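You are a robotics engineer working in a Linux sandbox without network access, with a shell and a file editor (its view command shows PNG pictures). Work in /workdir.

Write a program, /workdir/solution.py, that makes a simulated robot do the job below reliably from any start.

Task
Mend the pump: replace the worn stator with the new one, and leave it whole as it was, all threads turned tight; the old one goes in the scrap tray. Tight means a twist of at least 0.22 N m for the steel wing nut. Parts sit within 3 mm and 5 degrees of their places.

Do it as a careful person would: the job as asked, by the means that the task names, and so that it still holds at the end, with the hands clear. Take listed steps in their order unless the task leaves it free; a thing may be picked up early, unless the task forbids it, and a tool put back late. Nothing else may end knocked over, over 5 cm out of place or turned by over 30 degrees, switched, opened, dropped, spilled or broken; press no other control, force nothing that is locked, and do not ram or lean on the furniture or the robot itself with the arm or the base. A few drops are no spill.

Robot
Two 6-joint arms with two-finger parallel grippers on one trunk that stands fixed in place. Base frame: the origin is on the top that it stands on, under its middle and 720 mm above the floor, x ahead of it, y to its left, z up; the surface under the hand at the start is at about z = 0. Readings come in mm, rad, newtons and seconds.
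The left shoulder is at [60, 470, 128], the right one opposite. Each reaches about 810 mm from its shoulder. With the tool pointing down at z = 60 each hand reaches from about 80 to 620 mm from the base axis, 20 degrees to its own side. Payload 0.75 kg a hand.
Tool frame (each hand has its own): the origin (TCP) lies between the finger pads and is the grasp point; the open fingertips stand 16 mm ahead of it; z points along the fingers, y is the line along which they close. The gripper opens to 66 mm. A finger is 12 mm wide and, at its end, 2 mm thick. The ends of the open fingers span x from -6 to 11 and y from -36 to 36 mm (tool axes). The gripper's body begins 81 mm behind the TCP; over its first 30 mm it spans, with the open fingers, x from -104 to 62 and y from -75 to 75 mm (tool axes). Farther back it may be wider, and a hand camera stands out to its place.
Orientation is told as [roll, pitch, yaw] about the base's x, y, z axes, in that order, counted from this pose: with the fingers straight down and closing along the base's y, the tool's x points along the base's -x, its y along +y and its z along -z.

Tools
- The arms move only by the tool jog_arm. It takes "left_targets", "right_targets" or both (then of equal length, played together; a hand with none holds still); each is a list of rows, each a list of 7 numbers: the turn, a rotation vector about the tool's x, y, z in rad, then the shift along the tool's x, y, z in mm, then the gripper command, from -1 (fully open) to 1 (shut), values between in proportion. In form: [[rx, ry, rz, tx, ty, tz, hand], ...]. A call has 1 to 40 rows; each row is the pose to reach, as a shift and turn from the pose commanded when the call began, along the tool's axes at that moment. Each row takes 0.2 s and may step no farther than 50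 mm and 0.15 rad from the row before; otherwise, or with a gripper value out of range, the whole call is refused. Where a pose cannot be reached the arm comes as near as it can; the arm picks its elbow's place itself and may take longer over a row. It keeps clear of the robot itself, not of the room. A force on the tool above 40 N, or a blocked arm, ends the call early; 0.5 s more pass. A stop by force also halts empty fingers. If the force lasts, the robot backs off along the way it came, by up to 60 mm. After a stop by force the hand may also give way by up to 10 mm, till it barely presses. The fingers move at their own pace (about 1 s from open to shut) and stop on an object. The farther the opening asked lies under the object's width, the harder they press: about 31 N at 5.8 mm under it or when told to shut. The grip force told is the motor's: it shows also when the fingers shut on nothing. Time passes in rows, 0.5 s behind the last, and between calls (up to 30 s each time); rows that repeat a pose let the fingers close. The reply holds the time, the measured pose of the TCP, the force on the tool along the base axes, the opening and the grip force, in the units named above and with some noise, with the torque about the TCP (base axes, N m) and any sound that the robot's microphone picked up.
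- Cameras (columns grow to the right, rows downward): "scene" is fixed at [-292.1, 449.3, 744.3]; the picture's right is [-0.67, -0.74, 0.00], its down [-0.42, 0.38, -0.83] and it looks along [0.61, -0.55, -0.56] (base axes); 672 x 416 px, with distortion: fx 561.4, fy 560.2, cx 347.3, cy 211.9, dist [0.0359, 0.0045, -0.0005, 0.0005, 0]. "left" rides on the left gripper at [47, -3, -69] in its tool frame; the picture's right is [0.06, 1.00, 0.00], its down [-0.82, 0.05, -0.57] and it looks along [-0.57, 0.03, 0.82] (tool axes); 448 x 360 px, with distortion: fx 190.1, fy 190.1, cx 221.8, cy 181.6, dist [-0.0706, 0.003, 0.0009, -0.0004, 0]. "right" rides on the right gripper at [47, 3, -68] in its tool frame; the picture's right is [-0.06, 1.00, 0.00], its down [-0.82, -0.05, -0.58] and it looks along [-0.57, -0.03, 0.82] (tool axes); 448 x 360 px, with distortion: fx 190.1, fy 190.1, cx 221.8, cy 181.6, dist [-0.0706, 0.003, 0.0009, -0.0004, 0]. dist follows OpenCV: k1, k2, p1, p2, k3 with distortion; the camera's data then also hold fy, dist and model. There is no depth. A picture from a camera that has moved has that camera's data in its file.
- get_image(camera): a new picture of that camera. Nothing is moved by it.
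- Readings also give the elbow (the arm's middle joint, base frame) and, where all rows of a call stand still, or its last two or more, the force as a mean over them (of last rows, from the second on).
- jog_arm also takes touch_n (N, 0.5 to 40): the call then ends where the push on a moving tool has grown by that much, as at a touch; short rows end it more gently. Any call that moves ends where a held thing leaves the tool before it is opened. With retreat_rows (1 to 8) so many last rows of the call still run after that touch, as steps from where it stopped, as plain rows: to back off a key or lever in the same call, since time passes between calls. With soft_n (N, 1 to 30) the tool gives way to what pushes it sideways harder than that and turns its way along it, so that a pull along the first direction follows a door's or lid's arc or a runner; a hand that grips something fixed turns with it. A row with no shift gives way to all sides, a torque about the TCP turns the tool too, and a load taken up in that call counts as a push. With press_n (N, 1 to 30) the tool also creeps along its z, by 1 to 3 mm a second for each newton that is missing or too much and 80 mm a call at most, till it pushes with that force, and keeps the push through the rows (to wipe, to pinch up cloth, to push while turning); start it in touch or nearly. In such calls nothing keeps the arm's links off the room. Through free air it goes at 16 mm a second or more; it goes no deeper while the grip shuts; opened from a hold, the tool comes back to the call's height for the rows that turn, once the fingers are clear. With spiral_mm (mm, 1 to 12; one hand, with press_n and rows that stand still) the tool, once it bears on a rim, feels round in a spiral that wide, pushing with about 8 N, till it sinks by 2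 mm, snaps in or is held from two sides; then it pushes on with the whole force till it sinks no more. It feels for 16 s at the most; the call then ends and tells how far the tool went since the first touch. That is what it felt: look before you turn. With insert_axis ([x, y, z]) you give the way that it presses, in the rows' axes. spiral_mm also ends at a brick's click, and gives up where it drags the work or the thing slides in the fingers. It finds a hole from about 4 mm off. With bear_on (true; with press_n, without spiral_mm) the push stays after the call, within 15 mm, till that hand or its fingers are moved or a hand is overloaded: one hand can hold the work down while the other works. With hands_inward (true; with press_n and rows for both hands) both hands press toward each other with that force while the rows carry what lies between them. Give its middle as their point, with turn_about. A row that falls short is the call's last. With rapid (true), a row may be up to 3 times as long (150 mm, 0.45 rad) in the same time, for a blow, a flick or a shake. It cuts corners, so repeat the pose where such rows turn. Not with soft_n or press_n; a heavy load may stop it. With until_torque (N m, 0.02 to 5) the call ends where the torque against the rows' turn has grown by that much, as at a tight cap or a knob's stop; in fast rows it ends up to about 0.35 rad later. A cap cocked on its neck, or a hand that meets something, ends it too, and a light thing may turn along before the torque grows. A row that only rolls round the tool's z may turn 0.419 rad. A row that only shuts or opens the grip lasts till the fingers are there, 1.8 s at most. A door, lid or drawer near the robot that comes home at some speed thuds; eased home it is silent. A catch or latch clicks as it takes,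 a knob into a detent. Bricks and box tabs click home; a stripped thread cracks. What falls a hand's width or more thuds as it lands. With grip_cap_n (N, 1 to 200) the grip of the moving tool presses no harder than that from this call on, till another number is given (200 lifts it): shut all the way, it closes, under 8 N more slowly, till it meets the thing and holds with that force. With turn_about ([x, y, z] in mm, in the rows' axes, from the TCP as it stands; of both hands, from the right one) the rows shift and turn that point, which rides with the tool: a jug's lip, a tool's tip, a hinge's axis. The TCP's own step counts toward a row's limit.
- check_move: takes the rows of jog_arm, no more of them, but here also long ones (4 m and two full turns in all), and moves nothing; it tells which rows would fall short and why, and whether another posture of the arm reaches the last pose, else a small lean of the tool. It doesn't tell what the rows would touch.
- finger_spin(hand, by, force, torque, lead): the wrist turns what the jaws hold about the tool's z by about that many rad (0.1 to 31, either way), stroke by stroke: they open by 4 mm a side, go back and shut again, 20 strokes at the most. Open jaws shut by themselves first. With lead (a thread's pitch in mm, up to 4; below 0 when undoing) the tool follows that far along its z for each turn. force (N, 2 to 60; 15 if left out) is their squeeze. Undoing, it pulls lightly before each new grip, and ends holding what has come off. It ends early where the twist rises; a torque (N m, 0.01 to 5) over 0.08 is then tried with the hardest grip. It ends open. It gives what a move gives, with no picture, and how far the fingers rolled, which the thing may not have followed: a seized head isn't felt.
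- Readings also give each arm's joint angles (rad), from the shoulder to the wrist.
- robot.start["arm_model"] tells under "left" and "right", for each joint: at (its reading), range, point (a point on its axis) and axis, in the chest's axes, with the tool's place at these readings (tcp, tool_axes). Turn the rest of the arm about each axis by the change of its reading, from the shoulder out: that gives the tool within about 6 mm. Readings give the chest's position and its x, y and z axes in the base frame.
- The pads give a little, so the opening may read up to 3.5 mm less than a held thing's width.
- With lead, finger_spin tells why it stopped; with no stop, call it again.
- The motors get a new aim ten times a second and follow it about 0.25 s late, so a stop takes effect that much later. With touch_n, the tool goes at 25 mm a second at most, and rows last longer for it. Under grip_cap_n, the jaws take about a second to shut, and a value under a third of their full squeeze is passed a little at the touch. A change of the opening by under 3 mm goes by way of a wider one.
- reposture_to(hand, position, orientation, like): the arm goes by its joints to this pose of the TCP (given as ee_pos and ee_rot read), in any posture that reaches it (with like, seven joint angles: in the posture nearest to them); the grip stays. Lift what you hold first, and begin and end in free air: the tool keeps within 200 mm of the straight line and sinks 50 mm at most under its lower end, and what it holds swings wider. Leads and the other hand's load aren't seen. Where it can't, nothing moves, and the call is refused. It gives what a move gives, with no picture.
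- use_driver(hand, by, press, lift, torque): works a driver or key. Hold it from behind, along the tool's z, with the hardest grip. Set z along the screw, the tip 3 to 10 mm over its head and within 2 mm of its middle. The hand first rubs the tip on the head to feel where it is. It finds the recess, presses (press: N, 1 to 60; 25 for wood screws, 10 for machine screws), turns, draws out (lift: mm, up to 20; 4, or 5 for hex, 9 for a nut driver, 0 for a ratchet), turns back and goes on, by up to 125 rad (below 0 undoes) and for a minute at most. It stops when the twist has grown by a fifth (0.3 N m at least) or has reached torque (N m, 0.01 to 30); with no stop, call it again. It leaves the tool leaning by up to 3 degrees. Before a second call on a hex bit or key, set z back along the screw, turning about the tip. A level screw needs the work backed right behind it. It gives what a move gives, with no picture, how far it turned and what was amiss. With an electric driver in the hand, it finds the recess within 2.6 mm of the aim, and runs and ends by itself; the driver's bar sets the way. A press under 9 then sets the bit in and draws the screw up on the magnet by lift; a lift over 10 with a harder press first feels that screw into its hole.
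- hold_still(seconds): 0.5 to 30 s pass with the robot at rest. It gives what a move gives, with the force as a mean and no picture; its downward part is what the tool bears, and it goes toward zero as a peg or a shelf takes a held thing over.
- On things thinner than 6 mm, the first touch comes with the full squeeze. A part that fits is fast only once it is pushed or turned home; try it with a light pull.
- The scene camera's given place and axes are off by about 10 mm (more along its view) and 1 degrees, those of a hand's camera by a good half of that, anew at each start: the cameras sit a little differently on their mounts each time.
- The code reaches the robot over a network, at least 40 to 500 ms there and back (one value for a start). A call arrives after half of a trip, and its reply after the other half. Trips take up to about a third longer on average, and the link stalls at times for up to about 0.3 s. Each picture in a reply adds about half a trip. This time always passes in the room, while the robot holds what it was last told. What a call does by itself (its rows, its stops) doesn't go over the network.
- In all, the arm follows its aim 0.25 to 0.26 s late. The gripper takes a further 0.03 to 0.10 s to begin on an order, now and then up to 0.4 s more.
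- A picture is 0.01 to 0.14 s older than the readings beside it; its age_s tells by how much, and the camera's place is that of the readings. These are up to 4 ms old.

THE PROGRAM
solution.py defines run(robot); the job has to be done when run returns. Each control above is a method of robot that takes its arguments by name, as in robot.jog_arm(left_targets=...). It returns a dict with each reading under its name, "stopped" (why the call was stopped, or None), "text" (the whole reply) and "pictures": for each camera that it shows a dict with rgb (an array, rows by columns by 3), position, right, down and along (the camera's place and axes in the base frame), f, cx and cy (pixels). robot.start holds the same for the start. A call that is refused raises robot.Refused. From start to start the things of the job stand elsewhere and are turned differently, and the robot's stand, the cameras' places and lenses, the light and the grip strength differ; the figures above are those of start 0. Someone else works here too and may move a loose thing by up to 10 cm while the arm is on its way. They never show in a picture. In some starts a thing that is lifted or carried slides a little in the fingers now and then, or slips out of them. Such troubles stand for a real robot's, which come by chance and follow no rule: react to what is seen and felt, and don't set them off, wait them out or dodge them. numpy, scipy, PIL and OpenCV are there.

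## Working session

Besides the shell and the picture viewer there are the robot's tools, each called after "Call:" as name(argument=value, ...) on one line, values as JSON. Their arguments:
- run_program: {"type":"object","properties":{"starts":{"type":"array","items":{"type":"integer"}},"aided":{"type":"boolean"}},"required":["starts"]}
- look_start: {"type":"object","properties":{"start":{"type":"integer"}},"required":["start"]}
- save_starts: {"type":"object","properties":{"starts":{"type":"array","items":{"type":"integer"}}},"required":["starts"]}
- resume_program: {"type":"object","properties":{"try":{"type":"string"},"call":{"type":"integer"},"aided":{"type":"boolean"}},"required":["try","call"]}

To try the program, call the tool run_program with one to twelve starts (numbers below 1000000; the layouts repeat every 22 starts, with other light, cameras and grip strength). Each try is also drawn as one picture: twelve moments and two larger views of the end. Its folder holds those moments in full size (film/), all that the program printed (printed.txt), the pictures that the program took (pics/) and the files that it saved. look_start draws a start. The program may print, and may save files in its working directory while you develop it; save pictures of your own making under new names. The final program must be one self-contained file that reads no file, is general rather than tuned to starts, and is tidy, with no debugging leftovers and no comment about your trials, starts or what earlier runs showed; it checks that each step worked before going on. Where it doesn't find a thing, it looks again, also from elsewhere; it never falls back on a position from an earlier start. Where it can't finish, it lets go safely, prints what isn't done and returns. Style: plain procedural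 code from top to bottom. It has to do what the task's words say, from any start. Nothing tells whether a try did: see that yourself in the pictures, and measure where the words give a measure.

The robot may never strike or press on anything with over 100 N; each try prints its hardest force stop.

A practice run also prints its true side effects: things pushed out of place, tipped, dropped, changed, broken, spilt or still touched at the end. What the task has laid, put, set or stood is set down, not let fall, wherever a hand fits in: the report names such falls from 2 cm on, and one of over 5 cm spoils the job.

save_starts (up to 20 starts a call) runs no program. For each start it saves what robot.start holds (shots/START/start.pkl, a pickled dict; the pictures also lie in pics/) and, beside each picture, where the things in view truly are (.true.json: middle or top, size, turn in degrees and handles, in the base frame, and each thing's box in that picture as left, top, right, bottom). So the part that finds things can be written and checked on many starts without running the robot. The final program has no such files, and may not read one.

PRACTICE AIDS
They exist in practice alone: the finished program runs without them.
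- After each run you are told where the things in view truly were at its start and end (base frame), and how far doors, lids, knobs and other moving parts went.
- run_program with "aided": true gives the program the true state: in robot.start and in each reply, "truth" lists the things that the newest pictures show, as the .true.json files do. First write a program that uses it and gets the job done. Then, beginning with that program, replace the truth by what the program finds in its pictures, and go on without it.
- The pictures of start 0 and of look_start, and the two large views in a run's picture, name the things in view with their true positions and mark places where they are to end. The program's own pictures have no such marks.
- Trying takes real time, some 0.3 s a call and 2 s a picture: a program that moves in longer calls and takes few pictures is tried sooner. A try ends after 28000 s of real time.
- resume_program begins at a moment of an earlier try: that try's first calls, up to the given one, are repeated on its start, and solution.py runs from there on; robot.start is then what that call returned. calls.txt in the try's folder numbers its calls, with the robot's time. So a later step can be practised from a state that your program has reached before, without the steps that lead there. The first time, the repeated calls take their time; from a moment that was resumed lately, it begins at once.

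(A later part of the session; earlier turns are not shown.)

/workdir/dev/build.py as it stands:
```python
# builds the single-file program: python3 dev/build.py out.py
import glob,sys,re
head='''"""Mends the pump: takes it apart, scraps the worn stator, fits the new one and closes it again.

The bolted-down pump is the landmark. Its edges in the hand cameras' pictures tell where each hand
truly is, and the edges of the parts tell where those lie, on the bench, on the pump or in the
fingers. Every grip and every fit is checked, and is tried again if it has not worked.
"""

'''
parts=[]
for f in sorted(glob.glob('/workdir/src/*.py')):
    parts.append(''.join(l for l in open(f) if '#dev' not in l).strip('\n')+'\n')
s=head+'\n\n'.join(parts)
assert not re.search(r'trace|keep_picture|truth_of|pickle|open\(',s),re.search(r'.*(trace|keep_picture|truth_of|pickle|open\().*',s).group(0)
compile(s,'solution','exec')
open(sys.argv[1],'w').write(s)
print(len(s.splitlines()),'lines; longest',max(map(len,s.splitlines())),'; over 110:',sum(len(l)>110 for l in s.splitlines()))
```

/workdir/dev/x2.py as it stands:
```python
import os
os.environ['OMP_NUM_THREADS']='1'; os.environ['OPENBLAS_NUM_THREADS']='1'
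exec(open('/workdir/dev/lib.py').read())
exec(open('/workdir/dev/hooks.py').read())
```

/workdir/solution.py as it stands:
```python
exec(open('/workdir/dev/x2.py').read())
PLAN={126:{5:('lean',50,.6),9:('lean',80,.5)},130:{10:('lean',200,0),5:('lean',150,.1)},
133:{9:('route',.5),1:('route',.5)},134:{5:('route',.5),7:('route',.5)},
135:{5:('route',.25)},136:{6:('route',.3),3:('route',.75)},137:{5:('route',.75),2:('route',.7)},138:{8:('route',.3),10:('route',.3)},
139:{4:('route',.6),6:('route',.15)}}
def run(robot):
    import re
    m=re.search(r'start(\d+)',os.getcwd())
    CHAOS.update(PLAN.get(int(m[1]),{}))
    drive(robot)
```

```bash
cd /workdir; grep -H "^!! MISSING" runs/02[6789]*/trace.txt | awk '{print $1,$3,$4,$5}' | sed 's/\/trace.txt:!!//; s/runs\///' | sed 's/\[.*//' | sort | uniq -c | awk '{printf "%s; ",$0} END{print ""}' | sed 's/  */ /g'; echo; for d in runs/02[6789]*; do grep "recognise scrap tray" $d/trace.txt | awk -v d=$d '$5>0.6{gsub(/\[/,"",$6); if(n++==0){x=$6;y=$7} dx=$6-x; dy=$7-y; m=sqrt(dx*dx+dy*dy); if(m>M)M=m} END{printf "%s(%d,%d):%d ",substr(d,6),x,y,M}'; done
```

```text
 2 027_start115 right wing nut; 1 027_start117 right wing nut; 1 027_start119 seal ring ; 11 027_start121 left wing nut; 1 028_start118 new stator ; 1 028_start125 new stator ; 12 028_start126 new stator ; 3 028_start126 worn stator ; 1 028_start128 new stator ; 1 028_start128 seal ring ; 1 028_start129 new stator ; 1 028_start131 new stator ; 1 028_start131 outlet flange ; 1 028_start132 new stator ; 6 028_start133 left wing nut; 6 028_start134 worn stator ; 2 029_start135 worn stator ; 3 029_start138 seal ring ; 1 029_start139 new stator ; 1 029_start141 left wing nut; 

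026_start107(0,0):0 026_start108(0,0):0 026_start109(0,0):0 026_start110(0,0):0 026_start111(0,0):0 026_start112(0,0):0 026_start113(0,0):0 026_start114(0,0):0 027_start103(199,-193):0 027_start110(229,-245):3 027_start115(285,-240):1 027_start116(352,-283):1 027_start117(138,-170):3 027_start118(222,-262):1 027_start119(309,-252):0 027_start120(201,-202):1 027_start121(391,-256):2 027_start122(287,-287):0 027_start123(187,-270):8 027_start124(131,-196):3 028_start118(223,-262):1 028_start121(392,-253):4 028_start125(198,-194):0 028_start126(277,-273):3 028_start127(244,-313):0 028_start128(313,-267):2 028_start129(178,-253):1 028_start130(276,-324):0 028_start131(265,-245):4 028_start132(218,-247):1 028_start133(376,-251):0 028_start134(315,-288):33 029_start126(278,-273):0 029_start130(275,-323):0 029_start133(375,-251):3 029_start134(313,-286):0 029_start135(319,-264):0 029_start136(242,-281):0 029_start137(288,-243):7 029_start138(350,-275):4 029_start139(140,-171):1 029_start140(218,-260):1 029_start141(309,-256):3 029_start142(196,-205):2 grep: runs/026_start107/trace.txt: No such file or directory
grep: runs/026_start108/trace.txt: No such file or directory
grep: runs/026_start109/trace.txt: No such file or directory
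grep: runs/026_start110/trace.txt: No such file or directory
grep: runs/026_start111/trace.txt: No such file or directory
grep: runs/026_start112/trace.txt: No such file or directory
grep: runs/026_start113/trace.txt: No such file or directory
grep: runs/026_start114/trace.txt: No such file or directory
```

```bash
cd /workdir; awk '/^STEP 7/,/^STEP 8/' runs/029_start138/trace.txt | grep -v "lower \[" | cut -c1-330
```

```text
STEP 7 transfer seal ring time 570.90
    grasp seal ring right [60.0 0.0 0.0] room 28.43 wrist [1.2 -0.2]
    travel left [269.6 -44.3 202.9] [230.3 300.2 298.1] head -68.75 room 45.46 slack 152.98
      arrived None [-0.3 2.6 9.2] aim-read [0.4 -2.6 -4.1] droop 0.00
    travel right [229.6 -300.7 302.3] [229.6 -300.7 302.3] [141.0 16.5 120.0] [141.0 16.5 58.4] head 90.04 room 28.91 slack 89.48
      arrived None [4.7 -0.2 4.8] aim-read [-4.7 0.2 0.1] droop 0.00
    look right too little of the pump
    recognise seal ring 1 0.00 False False
    recognise seal ring 1 0.00 False False
!! MISSING seal ring [141.0 13.5 -0.2] new stator [278, -51, 80] yaw -93 tilt 0; pump seal ring [141, 15, 6] yaw -60 tilt 0; pump outlet flange [144, -219, 26] yaw -30 tilt 0; steel wing nut [196, 94, 12] yaw 30 tilt 0; steel wing nut [144, -121, 12] yaw -89 tilt 0; worn stator [354, -284, 40] yaw -115 tilt 0; scrap tray [354, -
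    recognise seal ring 2 0.91 [97.8 56.2 0.1] [-0.0 0.1]
    grasp seal ring right [30.0 -9.7 0.0] room 18.42 wrist [1.4 0.9]
    travel right [145.5 15.9 62.4] [145.5 15.9 120.0] [146.9 64.0 120.0] [103.1 59.2 120.0] [103.1 59.2 57.9] head 30.00 room 23.70 slack 34.34
      arrived None [7.2 1.9 2.4] aim-read [-7.2 -1.9 2.6] droop 0.00
    look right too little of the pump
    recognise seal ring 1 0.10 [96.7 55.9 0.1] [4.8 0.0]
    recognise seal ring 1 0.18 [86.4 67.2 0.1] [-0.0 0.0]
!! MISSING seal ring [97.8 56.2 0.1] new stator [278, -51, 80] yaw -93 tilt 0; pump seal ring [80, 73, 6] yaw -69 tilt 0; pump outlet flange [144, -219, 26] yaw -30 tilt 0; steel wing nut [196, 94, 12] yaw 30 tilt 0; steel wing nut [144, -121, 12] yaw -89 tilt 0; worn stator [354, -284, 40] yaw -115 tilt 0
    recognise seal ring 2 0.89 [76.1 75.9 0.3] [-2.1 0.0]
    grasp seal ring right [0.0 -28.6 0.0] room 22.04 wrist [1.4 1.3]
    travel right [109.6 60.3 58.1] [109.6 60.3 120.0] [87.6 75.5 120.0] [87.6 75.5 55.2] head -2.11 room 24.13 slack 33.68
      arrived None [2.9 2.5 3.0] aim-read [-3.0 -2.5 1.9] droop 0.00
    look right too little of the pump
    recognise seal ring 1 0.93 [75.1 76.9 0.8] [-1.6 0.0]
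    look right too little of the pump
    recognise seal ring 1 0.93 [74.9 76.6 1.2] [-1.6 0.0]
    at grip 1.03 -0.20 0.61 T[80, 73] foot 0 yaw -69 tilt 0
    shut 50.80 50.80 T[80, 72] foot 0 yaw -69 tilt 0
    look right too little of the pump
    held seal ring False 0.97 [0.5 -0.1 24.3] [-0.2 -0.1 0.0] at [75.4 77.5 33.5]
    parking 125.11 [428.4 -105.1 0.0] [-59.8 0.0] wrist [1.2 1.4]
    travel right [87.4 77.1 54.6] [87.4 77.1 173.3] [146.9 64.0 225.0] [434.5 -115.6 225.0] [434.5 -115.6 61.0] head -59.85 room 22.42 slack 81.08
      arrived None [0.9 -0.6 9.1] aim-read [-0.9 0.6 -2.6] droop 1.49
    look right too little of the pump
    held seal ring False 0.96 [0.5 0.0 24.3] [0.1 0.3 0.0] at [429.5 -105.6 49.1]
    set down 3.40 T[432, -110] foot 0 yaw -127 tilt 0
    look right too little of the pump
    recognise seal ring 1 0.59 [428.6 -103.9 0.7] [-61.2 0.0]
    recognise seal ring 1 0.59 [428.6 -103.9 0.7] [-61.2 0.0]
!! MISSING seal ring [428.7 -104.2 0.0] new stator [278, -51, 80] yaw -93 tilt 0; pump seal ring [432, -110, 6] yaw -127 tilt 0; pump outlet flange [144, -219, 26] yaw -30 tilt 0; steel wing nut [196, 94, 12] yaw 30 tilt 0; steel wing nut [144, -121, 12] yaw -89 tilt 0; worn stator [354, -284, 40] yaw -115 tilt 0; scrap tray [35
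    recognise seal ring 1 0.59 [428.6 -103.9 0.7] [-1.3 0.0]
    travel right [432.2 -113.3 51.0] [432.2 -113.3 120.0] [407.1 -125.0 250.0] [407.1 -125.0 250.0] head 44.11 room 22.36 slack 11.70
      arrived None [1.0 -1.1 -0.4] aim-read [-1.0 1.1 5.3] droop 0.00
    look right False 0.86 [-0.1 0.2 -0.2] [-0.6 -0.6 -1.9]
    recognise seal ring 2 0.95 [427.4 -105.6 -0.0] [0.0 0.0]
!! FOUND seal ring bench [427.4 -105.6 6.0] tilt 0.00 new stator [278, -51, 80] yaw -93 tilt 0; pump seal ring [432, -110, 6] yaw -127 tilt 0; pump outlet flange [144, -219, 26] yaw -30 tilt 0; steel wing nut [196, 94, 12] yaw 30 tilt 0; steel wing nut [144, -121, 12] yaw -89 tilt 0; worn stator [354, -284, 40] yaw -115 tilt 0; 
   after set_down True seal ring [427.4 -105.6 -0.0] 0.00 T[432, -110] foot 0 yaw -127 tilt 0
    grasp seal ring right [45.0 0.0 0.0] room 35.64 wrist [1.2 -0.0]
    travel right [407.4 -126.8 247.9] [407.4 -126.8 247.9] [429.5 -103.5 120.0] [429.5 -103.5 58.6] head 45.00 room 28.86 slack 58.63
      arrived None [3.9 -0.1 7.6] aim-read [-3.9 0.0 -2.6] droop 0.00
    look right too little of the pump
    recognise seal ring 1 0.93 [428.0 -106.1 0.1] [-0.0 0.1]
    look right too little of the pump
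    recognise seal ring 1 0.94 [428.4 -105.7 0.3] [-0.0 0.1]
    at grip -2.11 -1.05 -2.71 T[432, -110] foot 0 yaw -127 tilt 0
    shut 50.10 50.80 T[433, -111] foot 0 yaw -127 tilt 0
    look right too little of the pump
    held seal ring False 0.88 [-0.2 -0.2 20.3] [0.0 -0.0 0.0] at [428.9 -107.4 30.7]
    travel right [428.9 -107.0 51.0] [428.9 -107.0 190.0] [272.1 -45.3 190.0] [272.1 -45.3 174.0] head 60.11 room 30.68 slack 61.10
      arrived None [3.4 0.8 -3.9] aim-read [-3.3 -0.8 10.0] droop 1.26
    look right False 0.86 [0.0 -0.2 0.0] [-0.5 0.1 0.0]
    held seal ring False 0.88 [-0.1 -0.2 20.3] [0.1 -0.0 0.0] at [275.2 -45.0 149.9]
    look right False 0.85 [0.1 0.1 0.1] [0.3 -0.2 -0.1]
    held seal ring False 0.92 [-0.3 -0.2 20.5] [0.0 -0.0 0.0] at [270.7 -45.2 137.3]
    enter [0.0 0.0] 116.10 [0.4 0.1] T[277, -50] foot 116 yaw -112 tilt 0
    look right False 0.88 [-0.0 0.0 -0.0] [0.3 -0.2 0.3]
    recognise seal ring 1 0.90 [272.3 -45.4 115.6] [15.2 0.0]
    seated [0.1 0.2 -0.4] T[277, -50] foot 116 yaw -112 tilt 0
STEP 8 transfer outlet flange time 692.50
```

```bash
cd /workdir; python3 dev/build.py solution.py; cp solution.py builds/v5.py; cp -r src builds/src_v5
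```

```text
2034 lines; longest 110 ; over 110: 0
```

Call:
run_program(starts=[143,144,145,146,147,148,149,150,151,152,153,154])

```text
start 143: the program ran to its end; ended at 986 s after 643 calls; force stops 0; side effects: none; picture: runs/030_start143/film.png
truly, at the start (base frame, mm): new stator middle [327.0, 141.0, 36.0], turned -100.0 degrees; pump outlet flange middle [277.0, -50.0, 153.0], turned -90.0 degrees; steel wing nut middle [277.0, 12.0, 151.0], turned -90.0 degrees; steel wing nut middle [277.0, -112.0, 151.0], turned -90.0 degrees; worn stator middle [277.0, -50.0, 80.0], turned -90.0 degrees; scrap tray top [388.0, -266.0, 4.0], turned -126.0 degrees; mould partition middle [328.0, 479.0, 29.0], turned -90.0 degrees; mould partition middle [328.0, 437.0, 29.0], turned -90.0 degrees; mould partition middle [242.0, 479.0, 29.0], turned -90.0 degrees; mould partition middle [328.0, 521.0, 29.0], turned -90.0 degrees; mould partition middle [242.0, 437.0, 29.0], turned -90.0 degrees; mould partition middle [242.0, 521.0, 29.0], turned -90.0 degrees; mould partition middle [328.0, 563.0, 29.0], turned -90.0 degrees; mould partition middle [242.0, 563.0, 29.0], turned -90.0 degrees; mould yoke middle [325.0, 375.0, 9.0], turned -90.0 degrees; scrap tray middle [388.0, -266.0, 20.0], turned -126.0 degrees
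truly, at the end (base frame, mm): new stator middle [277.0, -51.0, 80.0], turned -114.0 degrees; pump seal ring middle [277.0, -51.0, 122.0], turned -90.0 degrees; pump outlet flange middle [277.0, -50.0, 153.0], turned -91.0 degrees; steel wing nut middle [277.0, 12.0, 151.0], turned -128.0 degrees; steel wing nut middle [277.0, -112.0, 152.0], turned -10.0 degrees; worn stator middle [388.0, -267.0, 40.0], turned -111.0 degrees; scrap tray top [388.0, -266.0, 4.0], turned -126.0 degrees; mould yoke middle [325.0, 319.0, 9.0], turned -90.0 degrees; mould partition middle [242.0, 437.0, 29.0], turned -90.0 degrees; mould yoke middle [325.0, 375.0, 9.0], turned -90.0 degrees; mould partition middle [328.0, 437.0, 29.0], turned -90.0 degrees; mould partition middle [242.0, 479.0, 29.0], turned -90.0 degrees; scrap tray middle [388.0, -266.0, 20.0], turned -126.0 degrees; mould partition middle [328.0, 479.0, 29.0], turned -90.0 degrees; mould partition middle [242.0, 521.0, 29.0], turned -90.0 degrees; mould partition middle [328.0, 521.0, 29.0], turned -90.0 degrees
The pump is mended.

start 144: the program ran to its end; ended at 949 s after 601 calls; force stops 0; side effects: none; picture: runs/030_start144/film.png
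truly, at the start (base frame, mm): new stator middle [246.0, 175.0, 36.0], turned -125.0 degrees; pump seal ring middle [277.0, -50.0, 122.0], turned -90.0 degrees; pump outlet flange middle [277.0, -50.0, 153.0], turned -90.0 degrees; steel wing nut middle [277.0, 12.0, 151.0], turned -90.0 degrees; steel wing nut middle [277.0, -112.0, 151.0], turned -90.0 degrees; worn stator middle [277.0, -50.0, 80.0], turned -90.0 degrees; scrap tray top [290.0, -288.0, 4.0], turned -54.0 degrees; mould partition middle [328.0, 479.0, 29.0], turned -90.0 degrees; mould partition middle [328.0, 437.0, 29.0], turned -90.0 degrees; mould partition middle [328.0, 521.0, 29.0], turned -90.0 degrees; mould partition middle [242.0, 479.0, 29.0], turned -90.0 degrees; mould partition middle [242.0, 437.0, 29.0], turned -90.0 degrees; mould partition middle [242.0, 521.0, 29.0], turned -90.0 degrees; mould partition middle [328.0, 563.0, 29.0], turned -90.0 degrees; mould partition middle [242.0, 563.0, 29.0], turned -90.0 degrees; mould yoke middle [325.0, 375.0, 9.0], turned -90.0 degrees
truly, at the end (base frame, mm): new stator middle [278.0, -51.0, 80.0], turned -126.0 degrees; pump seal ring middle [276.0, -49.0, 122.0], turned -89.0 degrees; pump outlet flange middle [277.0, -50.0, 153.0], turned -90.0 degrees; steel wing nut middle [277.0, 12.0, 151.0], turned -122.0 degrees; steel wing nut middle [277.0, -112.0, 152.0], turned -29.0 degrees; worn stator middle [291.0, -288.0, 40.0], turned -112.0 degrees; scrap tray top [290.0, -288.0, 4.0], turned -54.0 degrees; scrap tray middle [290.0, -288.0, 20.0], turned -54.0 degrees; mould partition middle [242.0, 437.0, 29.0], turned -90.0 degrees; mould yoke middle [325.0, 319.0, 9.0], turned -90.0 degrees; mould yoke middle [325.0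, 375.0, 9.0], turned -90.0 degrees; mould partition middle [328.0, 437.0, 29.0], turned -90.0 degrees; mould partition middle [242.0, 479.0, 29.0], turned -90.0 degrees; mould partition middle [328.0, 479.0, 29.0], turned -90.0 degrees; mould partition middle [328.0, 521.0, 29.0], turned -90.0 degrees; pump leaflet middle [540.0, -433.0, 133.0], turned -84.0 degrees
The pump is mended.

start 145: the program ran to its end; ended at 1003 s after 610 calls; force stops 0; side effects: none; picture: runs/030_start145/film.png
truly, at the start (base frame, mm): new stator middle [365.0, 142.0, 36.0], turned -112.0 degrees; pump seal ring middle [277.0, -50.0, 122.0], turned -90.0 degrees; pump outlet flange middle [277.0, -50.0, 153.0], turned -90.0 degrees; steel wing nut middle [277.0, 12.0, 151.0], turned -90.0 degrees; steel wing nut middle [277.0, -112.0, 151.0], turned -90.0 degrees; worn stator middle [277.0, -50.0, 80.0], turned -90.0 degrees; scrap tray top [183.0, -269.0, 4.0], turned -118.0 degrees; mould partition middle [328.0, 479.0, 29.0], turned -90.0 degrees; mould partition middle [328.0, 437.0, 29.0], turned -90.0 degrees; mould partition middle [242.0, 479.0, 29.0], turned -90.0 degrees; mould partition middle [328.0, 521.0, 29.0], turned -90.0 degrees; mould partition middle [242.0, 437.0, 29.0], turned -90.0 degrees; mould partition middle [242.0, 521.0, 29.0], turned -90.0 degrees; mould partition middle [328.0, 563.0, 29.0], turned -90.0 degrees; mould partition middle [242.0, 563.0, 29.0], turned -90.0 degrees; mould yoke middle [325.0, 375.0, 9.0], turned -90.0 degrees
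truly, at the end (base frame, mm): new stator middle [277.0, -49.0, 80.0], turned -128.0 degrees; pump seal ring middle [277.0, -50.0, 122.0], turned -91.0 degrees; pump outlet flange middle [277.0, -50.0, 153.0], turned -90.0 degrees; steel wing nut middle [277.0, 12.0, 151.0], turned -114.0 degrees; steel wing nut middle [277.0, -112.0, 152.0], turned -38.0 degrees; worn stator middle [184.0, -269.0, 40.0], turned -103.0 degrees; scrap tray top [183.0, -269.0, 4.0], turned -118.0 degrees; scrap tray middle [183.0, -269.0, 20.0], turned -118.0 degrees; mould partition middle [242.0, 437.0, 29.0], turned -90.0 degrees; mould yoke middle [325.0, 319.0, 9.0], turned -90.0 degrees; mould yoke middle [325.0, 375.0, 9.0], turned -90.0 degrees; mould partition middle [328.0, 437.0, 29.0], turned -90.0 degrees; mould partition middle [242.0, 479.0, 29.0], turned -90.0 degrees; mould partition middle [328.0, 479.0, 29.0], turned -90.0 degrees; mould partition middle [242.0, 521.0, 29.0], turned -90.0 degrees; mould partition middle [328.0, 521.0, 29.0], turned -90.0 degrees
The pump is mended.

start 146: the program ran to its end; ended at 1128 s after 676 calls; force stops 0; side effects: none; picture: runs/030_start146/film.png
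truly, at the start (base frame, mm): new stator middle [292.0, 175.0, 36.0], turned -123.0 degrees; pump seal ring middle [277.0, -50.0, 122.0], turned -90.0 degrees; pump outlet flange middle [277.0, -50.0, 153.0], turned -90.0 degrees; steel wing nut middle [277.0, 12.0, 151.0], turned -90.0 degrees; steel wing nut middle [277.0, -112.0, 151.0], turned -90.0 degrees; worn stator middle [277.0, -50.0, 80.0], turned -90.0 degrees; scrap tray top [133.0, -196.0, 4.0], turned -71.0 degrees; mould partition middle [328.0, 479.0, 29.0], turned -90.0 degrees; mould partition middle [328.0, 437.0, 29.0], turned -90.0 degrees; mould partition middle [328.0, 521.0, 29.0], turned -90.0 degrees; mould partition middle [242.0, 479.0, 29.0], turned -90.0 degrees; mould partition middle [242.0, 437.0, 29.0], turned -90.0 degrees; mould partition middle [242.0, 521.0, 29.0], turned -90.0 degrees; mould partition middle [328.0, 563.0, 29.0], turned -90.0 degrees; mould partition middle [242.0, 563.0, 29.0], turned -90.0 degrees; mould yoke middle [325.0, 375.0, 9.0], turned -90.0 degrees
truly, at the end (base frame, mm): new stator middle [277.0, -50.0, 80.0], turned -124.0 degrees; pump seal ring middle [277.0, -51.0, 122.0], turned -89.0 degrees; pump outlet flange middle [277.0, -49.0, 153.0], turned -90.0 degrees; steel wing nut middle [277.0, 12.0, 151.0], turned -120.0 degrees; steel wing nut middle [277.0, -112.0, 152.0], turned -20.0 degrees; worn stator middle [135.0, -194.0, 40.0], turned -63.0 degrees; scrap tray top [133.0, -196.0, 4.0], turned -71.0 degrees; mould yoke middle [325.0, 319.0, 9.0], turned -90.0 degrees; mould partition middle [242.0, 437.0, 29.0], turned -90.0 degrees; mould yoke middle [325.0, 375.0, 9.0], turned -90.0 degrees; mould partition middle [328.0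, 437.0, 29.0], turned -90.0 degrees; scrap tray middle [133.0, -196.0, 20.0], turned -71.0 degrees; mould partition middle [242.0, 479.0, 29.0], turned -90.0 degrees; mould partition middle [328.0, 479.0, 29.0], turned -90.0 degrees; mould partition middle [242.0, 521.0, 29.0], turned -90.0 degrees; mould partition middle [328.0, 521.0, 29.0], turned -90.0 degrees
The worn stator has slipped from the fingers.
The outlet flange has slipped from the fingers.
The pump is mended.

start 147: the program ran to its end; ended at 1180 s after 724 calls; force stops 0; side effects: none; picture: runs/030_start147/film.png
truly, at the start (base frame, mm): new stator middle [286.0, 219.0, 36.0], turned -96.0 degrees; pump seal ring middle [277.0, 0.0, 122.0], turned -90.0 degrees; pump outlet flange middle [277.0, 0.0, 153.0], turned -90.0 degrees; steel wing nut middle [277.0, 62.0, 151.0], turned -90.0 degrees; steel wing nut middle [277.0, -62.0, 151.0], turned -90.0 degrees; worn stator middle [277.0, 0.0, 80.0], turned -90.0 degrees; scrap tray top [201.0, -197.0, 4.0], turned -102.0 degrees; scrap tray middle [201.0, -197.0, 20.0], turned -102.0 degrees; mould yoke middle [325.0, 369.0, 9.0], turned -90.0 degrees; mould yoke middle [325.0, 425.0, 9.0], turned -90.0 degrees
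truly, at the end (base frame, mm): new stator middle [277.0, -1.0, 80.0], turned -106.0 degrees; pump seal ring middle [277.0, 0.0, 122.0], turned -106.0 degrees; pump outlet flange middle [276.0, 1.0, 153.0], turned -90.0 degrees; steel wing nut middle [277.0, 62.0, 151.0], turned -132.0 degrees; steel wing nut middle [277.0, -62.0, 152.0], turned 3.0 degrees; worn stator middle [201.0, -200.0, 40.0], turned -86.0 degrees; scrap tray top [201.0, -197.0, 4.0], turned -102.0 degrees; scrap tray middle [201.0, -197.0, 20.0], turned -102.0 degrees; mould yoke middle [325.0, 369.0, 9.0], turned -90.0 degrees; mould yoke middle [325.0, 425.0, 9.0], turned -90.0 degrees; mould partition middle [242.0, 487.0, 29.0], turned -90.0 degrees; mould partition middle [328.0, 487.0, 29.0], turned -90.0 degrees; mould partition middle [328.0, 529.0, 29.0], turned -90.0 degrees
The left wing nut has slipped from the fingers.
The pump is mended.

start 148: the program ran to its end; ended at 937 s after 599 calls; force stops 0; side effects: none; picture: runs/030_start148/film.png
truly, at the start (base frame, mm): new stator middle [337.0, 147.0, 36.0], turned -79.0 degrees; pump seal ring middle [277.0, -50.0, 122.0], turned -90.0 degrees; pump outlet flange middle [277.0, -50.0, 153.0], turned -90.0 degrees; steel wing nut middle [277.0, 12.0, 151.0], turned -90.0 degrees; steel wing nut middle [277.0, -112.0, 151.0], turned -90.0 degrees; worn stator middle [277.0, -50.0, 80.0], turned -90.0 degrees; scrap tray top [274.0, -278.0, 4.0], turned -95.0 degrees; mould partition middle [328.0, 479.0, 29.0], turned -90.0 degrees; mould partition middle [328.0, 437.0, 29.0], turned -90.0 degrees; mould partition middle [328.0, 521.0, 29.0], turned -90.0 degrees; mould partition middle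 [242.0, 479.0, 29.0], turned -90.0 degrees; mould partition middle [242.0, 437.0, 29.0], turned -90.0 degrees; mould partition middle [242.0, 521.0, 29.0], turned -90.0 degrees; mould partition middle [328.0, 563.0, 29.0], turned -90.0 degrees; mould partition middle [242.0, 563.0, 29.0], turned -90.0 degrees; mould yoke middle [325.0, 375.0, 9.0], turned -90.0 degrees
truly, at the end (base frame, mm): new stator middle [277.0, -50.0, 80.0], turned -92.0 degrees; pump seal ring middle [278.0, -50.0, 122.0], turned -90.0 degrees; pump outlet flange middle [277.0, -49.0, 154.0], turned -90.0 degrees; steel wing nut middle [277.0, 12.0, 151.0], turned -167.0 degrees; steel wing nut middle [277.0, -112.0, 152.0], turned 51.0 degrees; worn stator middle [274.0, -276.0, 40.0], turned -109.0 degrees; scrap tray top [274.0, -278.0, 4.0], turned -95.0 degrees; scrap tray middle [274.0, -278.0, 20.0], turned -95.0 degrees; mould yoke middle [325.0, 319.0, 9.0], turned -90.0 degrees; mould yoke middle [325.0, 375.0, 9.0], turned -90.0 degrees; mould partition middle [328.0, 437.0, 29.0], turned -90.0 degrees; pump leaflet middle [557.0, -399.0, 133.0], turned -104.0 degrees
The pump is mended.

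start 149: the program ran to its end; ended at 1143 s after 630 calls; force stops 0; side effects: none; picture: runs/030_start149/film.png
truly, at the start (base frame, mm): new stator middle [202.0, 159.0, 36.0], turned -111.0 degrees; pump seal ring middle [277.0, -50.0, 122.0], turned -90.0 degrees; pump outlet flange middle [277.0, -50.0, 153.0], turned -90.0 degrees; steel wing nut middle [277.0, 12.0, 151.0], turned -90.0 degrees; steel wing nut middle [277.0, -112.0, 151.0], turned -90.0 degrees; worn stator middle [277.0, -50.0, 80.0], turned -90.0 degrees; scrap tray top [244.0, -314.0, 4.0], turned -56.0 degrees; mould partition middle [328.0, 479.0, 29.0], turned -90.0 degrees; mould partition middle [328.0, 437.0, 29.0], turned -90.0 degrees; mould partition middle [242.0, 479.0, 29.0], turned -90.0 degrees; mould partition middle [328.0, 521.0, 29.0], turned -90.0 degrees; mould partition middle [242.0, 437.0, 29.0], turned -90.0 degrees; mould partition middle [242.0, 521.0, 29.0], turned -90.0 degrees; mould partition middle [328.0, 563.0, 29.0], turned -90.0 degrees; mould partition middle [242.0, 563.0, 29.0], turned -90.0 degrees; mould yoke middle [325.0, 375.0, 9.0], turned -90.0 degrees
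truly, at the end (base frame, mm): new stator middle [278.0, -51.0, 80.0], turned -111.0 degrees; pump seal ring middle [277.0, -49.0, 122.0], turned -91.0 degrees; pump outlet flange middle [277.0, -49.0, 153.0], turned -90.0 degrees; steel wing nut middle [277.0, 12.0, 151.0], turned -124.0 degrees; steel wing nut middle [277.0, -112.0, 152.0], turned -15.0 degrees; worn stator middle [244.0, -313.0, 40.0], turned -116.0 degrees; scrap tray top [244.0, -314.0, 4.0], turned -56.0 degrees; scrap tray middle [244.0, -314.0, 20.0], turned -56.0 degrees; mould yoke middle [325.0, 319.0, 9.0], turned -90.0 degrees; mould yoke middle [325.0, 375.0, 9.0], turned -90.0 degrees; mould partition middle [328.0, 437.0, 29.0], turned -90.0 degrees; pump leaflet middle [549.0, -422.0, 133.0], turned -99.0 degrees
The pump is mended.

start 150: the program ran to its end; ended at 1112 s after 632 calls; force stops 0; side effects: none; picture: runs/030_start150/film.png
truly, at the start (base frame, mm): new stator middle [209.0, 222.0, 36.0], turned -101.0 degrees; pump outlet flange middle [277.0, 0.0, 153.0], turned -90.0 degrees; steel wing nut middle [277.0, 62.0, 151.0], turned -90.0 degrees; steel wing nut middle [277.0, -62.0, 151.0], turned -90.0 degrees; worn stator middle [277.0, 0.0, 80.0], turned -90.0 degrees; scrap tray top [314.0, -266.0, 4.0], turned -63.0 degrees; scrap tray middle [314.0, -266.0, 20.0], turned -63.0 degrees; mould yoke middle [325.0, 369.0, 9.0], turned -90.0 degrees; mould yoke middle [325.0, 425.0, 9.0], turned -90.0 degrees
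truly, at the end (base frame, mm): new stator middle [276.0, 0.0, 80.0], turned -123.0 degrees; pump seal ring middle [277.0, -1.0, 122.0], turned -90.0 degrees; pump outlet flange middle [276.0, -1.0, 153.0], turned -90.0 degrees; steel wing nut middle [277.0, 62.0, 151.0], turned -119.0 degrees; steel wing nut middle [277.0, -62.0, 152.0], turned -12.0 degrees; worn stator middle [313.0, -265.0, 40.0], turned -108.0 degrees; scrap tray top [314.0, -266.0, 4.0], turned -63.0 degrees; scrap tray middle [314.0, -266.0, 20.0], turned -63.0 degrees; mould yoke middle [325.0, 369.0, 9.0], turned -90.0 degrees; mould partition middle [242.0, 487.0, 29.0], turned -90.0 degrees; mould yoke middle [325.0, 425.0, 9.0], turned -90.0 degrees; mould partition middle [328.0, 487.0, 29.0], turned -90.0 degrees; mould partition middle [242.0, 529.0, 29.0], turned -90.0 degrees; mould partition middle [328.0, 529.0, 29.0], turned -90.0 degrees; mould partition middle [328.0, 571.0, 29.0], turned -90.0 degrees; pump leaflet middle [583.0, -408.0, 133.0], turned -95.0 degrees
The pump is mended.

start 151: the program ran to its end; ended at 1057 s after 638 calls; force stops 0; side effects: none; picture: runs/030_start151/film.png
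truly, at the start (base frame, mm): new stator middle [315.0, 184.0, 36.0], turned -77.0 degrees; pump seal ring middle [277.0, -50.0, 122.0], turned -90.0 degrees; pump outlet flange middle [277.0, -50.0, 153.0], turned -90.0 degrees; steel wing nut middle [277.0, 12.0, 151.0], turned -90.0 degrees; steel wing nut middle [277.0, -112.0, 151.0], turned -90.0 degrees; worn stator middle [277.0, -50.0, 80.0], turned -90.0 degrees; scrap tray top [180.0, -256.0, 4.0], turned -120.0 degrees; mould partition middle [328.0, 479.0, 29.0], turned -90.0 degrees; mould partition middle [328.0, 437.0, 29.0], turned -90.0 degrees; mould partition middle [328.0, 521.0, 29.0], turned -90.0 degrees; mould partition middle [242.0, 479.0, 29.0], turned -90.0 degrees; mould partition middle [242.0, 437.0, 29.0], turned -90.0 degrees; mould partition middle [242.0, 521.0, 29.0], turned -90.0 degrees; mould partition middle [328.0, 563.0, 29.0], turned -90.0 degrees; mould partition middle [242.0, 563.0, 29.0], turned -90.0 degrees; mould yoke middle [325.0, 375.0, 9.0], turned -90.0 degrees
truly, at the end (base frame, mm): new stator middle [278.0, -51.0, 80.0], turned -93.0 degrees; pump seal ring middle [277.0, -50.0, 122.0], turned -106.0 degrees; pump outlet flange middle [277.0, -51.0, 153.0], turned -90.0 degrees; steel wing nut middle [277.0, 12.0, 151.0], turned -122.0 degrees; steel wing nut middle [277.0, -112.0, 152.0], turned -14.0 degrees; worn stator middle [175.0, -265.0, 40.0], turned -90.0 degrees; scrap tray top [180.0, -256.0, 4.0], turned -120.0 degrees; scrap tray middle [180.0, -256.0, 20.0], turned -120.0 degrees; mould partition middle [242.0, 437.0, 29.0], turned -90.0 degrees; mould yoke middle [325.0, 319.0, 9.0], turned -90.0 degrees; mould yoke middle [325.0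, 375.0, 9.0], turned -90.0 degrees; mould partition middle [328.0, 437.0, 29.0], turned -90.0 degrees; mould partition middle [242.0, 479.0, 29.0], turned -90.0 degrees; mould partition middle [328.0, 479.0, 29.0], turned -90.0 degrees; mould partition middle [242.0, 521.0, 29.0], turned -90.0 degrees; mould partition middle [328.0, 521.0, 29.0], turned -90.0 degrees
The pump is mended.

start 152: the program ran to its end; ended at 1036 s after 595 calls; force stops 0; side effects: none; picture: runs/030_start152/film.png
truly, at the start (base frame, mm): new stator middle [168.0, 158.0, 36.0], turned -126.0 degrees; pump seal ring middle [277.0, -50.0, 122.0], turned -90.0 degrees; pump outlet flange middle [277.0, -50.0, 153.0], turned -90.0 degrees; steel wing nut middle [277.0, 12.0, 151.0], turned -90.0 degrees; steel wing nut middle [277.0, -112.0, 151.0], turned -90.0 degrees; worn stator middle [277.0, -50.0, 80.0], turned -90.0 degrees; scrap tray top [269.0, -323.0, 4.0], turned -107.0 degrees; mould partition middle [328.0, 479.0, 29.0], turned -90.0 degrees; mould partition middle [328.0, 437.0, 29.0], turned -90.0 degrees; mould partition middle [242.0, 479.0, 29.0], turned -90.0 degrees; mould partition middle [328.0, 521.0, 29.0], turned -90.0 degrees; mould partition middle [242.0, 437.0, 29.0], turned -90.0 degrees; mould partition middle [242.0, 521.0, 29.0], turned -90.0 degrees; mould partition middle [328.0, 563.0, 29.0], turned -90.0 degrees; mould partition middle [242.0, 563.0, 29.0], turned -90.0 degrees; mould yoke middle [325.0, 375.0, 9.0], turned -90.0 degrees
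truly, at the end (base frame, mm): new stator middle [276.0, -51.0, 80.0], turned -107.0 degrees; pump seal ring middle [278.0, -50.0, 122.0], turned -91.0 degrees; pump outlet flange middle [276.0, -50.0, 153.0], turned -90.0 degrees; steel wing nut middle [277.0, 12.0, 151.0], turned -130.0 degrees; steel wing nut middle [277.0, -112.0, 152.0], turned -9.0 degrees; worn stator middle [271.0, -322.0, 40.0], turned -122.0 degrees; scrap tray top [269.0, -323.0, 4.0], turned -107.0 degrees; scrap tray middle [269.0, -323.0, 20.0], turned -107.0 degrees; mould yoke middle [325.0, 319.0, 9.0], turned -90.0 degrees; mould yoke middle [325.0, 375.0, 9.0], turned -90.0 degrees; mould partition middle [328.0, 437.0, 29.0], turned -90.0 degrees; mould partition middle [242.0, 479.0, 29.0], turned -90.0 degrees; mould partition middle [328.0, 479.0, 29.0], turned -90.0 degrees; mould partition middle [242.0, 521.0, 29.0], turned -90.0 degrees; mould partition middle [328.0, 521.0, 29.0], turned -90.0 degrees; mould partition middle [242.0, 563.0, 29.0], turned -90.0 degrees
The pump is mended.

start 153: the program ran to its end; ended at 1166 s after 722 calls; force stops 0; side effects: none; picture: runs/030_start153/film.png
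truly, at the start (base frame, mm): new stator middle [186.0, 158.0, 36.0], turned -120.0 degrees; pump seal ring middle [277.0, -50.0, 122.0], turned -90.0 degrees; pump outlet flange middle [277.0, -50.0, 153.0], turned -90.0 degrees; steel wing nut middle [277.0, 12.0, 151.0], turned -90.0 degrees; steel wing nut middle [277.0, -112.0, 151.0], turned -90.0 degrees; worn stator middle [277.0, -50.0, 80.0], turned -90.0 degrees; scrap tray top [262.0, -255.0, 4.0], turned -85.0 degrees; mould partition middle [328.0, 479.0, 29.0], turned -90.0 degrees; mould partition middle [328.0, 437.0, 29.0], turned -90.0 degrees; mould partition middle [328.0, 521.0, 29.0], turned -90.0 degrees; mould partition middle [242.0, 479.0, 29.0], turned -90.0 degrees; mould partition middle [242.0, 437.0, 29.0], turned -90.0 degrees; mould partition middle [242.0, 521.0, 29.0], turned -90.0 degrees; mould partition middle [328.0, 563.0, 29.0], turned -90.0 degrees; mould partition middle [242.0, 563.0, 29.0], turned -90.0 degrees; mould yoke middle [325.0, 375.0, 9.0], turned -90.0 degrees
truly, at the end (base frame, mm): new stator middle [277.0, -51.0, 80.0], turned -119.0 degrees; pump seal ring middle [278.0, -50.0, 122.0], turned -91.0 degrees; pump outlet flange middle [277.0, -50.0, 153.0], turned -90.0 degrees; steel wing nut middle [277.0, 12.0, 151.0], turned -124.0 degrees; steel wing nut middle [277.0, -112.0, 152.0], turned 162.0 degrees; worn stator middle [263.0, -255.0, 40.0], turned -115.0 degrees; scrap tray top [262.0, -255.0, 4.0], turned -85.0 degrees; scrap tray middle [262.0, -255.0, 20.0], turned -85.0 degrees; mould yoke middle [325.0, 319.0, 9.0], turned -90.0 degrees; mould partition middle [242.0, 437.0, 29.0], turned -90.0 degrees; mould yoke middle [325.0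, 375.0, 9.0], turned -90.0 degrees; mould partition middle [328.0, 437.0, 29.0], turned -90.0 degrees; mould partition middle [242.0, 479.0, 29.0], turned -90.0 degrees; mould partition middle [328.0, 479.0, 29.0], turned -90.0 degrees; mould partition middle [242.0, 521.0, 29.0], turned -90.0 degrees; mould partition middle [328.0, 521.0, 29.0], turned -90.0 degrees
The pump is mended.

start 154: the program ran to its end; ended at 1013 s after 615 calls; force stops 0; side effects: none; picture: runs/030_start154/film.png
truly, at the start (base frame, mm): new stator middle [370.0, 200.0, 36.0], turned -101.0 degrees; pump seal ring middle [277.0, 0.0, 122.0], turned -90.0 degrees; pump outlet flange middle [277.0, 0.0, 153.0], turned -90.0 degrees; steel wing nut middle [277.0, 62.0, 151.0], turned -90.0 degrees; steel wing nut middle [277.0, -62.0, 151.0], turned -90.0 degrees; worn stator middle [277.0, 0.0, 80.0], turned -90.0 degrees; scrap tray top [219.0, -249.0, 4.0], turned -120.0 degrees; scrap tray middle [219.0, -249.0, 20.0], turned -120.0 degrees; mould yoke middle [325.0, 369.0, 9.0], turned -90.0 degrees
truly, at the end (base frame, mm): new stator middle [276.0, -1.0, 80.0], turned -116.0 degrees; pump seal ring middle [276.0, 0.0, 122.0], turned -165.0 degrees; pump outlet flange middle [276.0, 0.0, 153.0], turned -90.0 degrees; steel wing nut middle [277.0, 62.0, 151.0], turned -126.0 degrees; steel wing nut middle [277.0, -62.0, 152.0], turned -1.0 degrees; worn stator middle [217.0, -252.0, 40.0], turned -91.0 degrees; scrap tray middle [219.0, -249.0, 20.0], turned -120.0 degrees; mould yoke middle [325.0, 369.0, 9.0], turned -90.0 degrees; mould yoke middle [325.0, 425.0, 9.0], turned -90.0 degrees; mould partition middle [242.0, 487.0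, 29.0], turned -90.0 degrees; mould partition middle [328.0, 487.0, 29.0], turned -90.0 degrees; mould partition middle [242.0, 529.0, 29.0], turned -90.0 degrees; mould partition middle [328.0, 529.0, 29.0], turned -90.0 degrees; pump leaflet middle [537.0, -417.0, 133.0], turned -88.0 degrees
The pump is mended.
```

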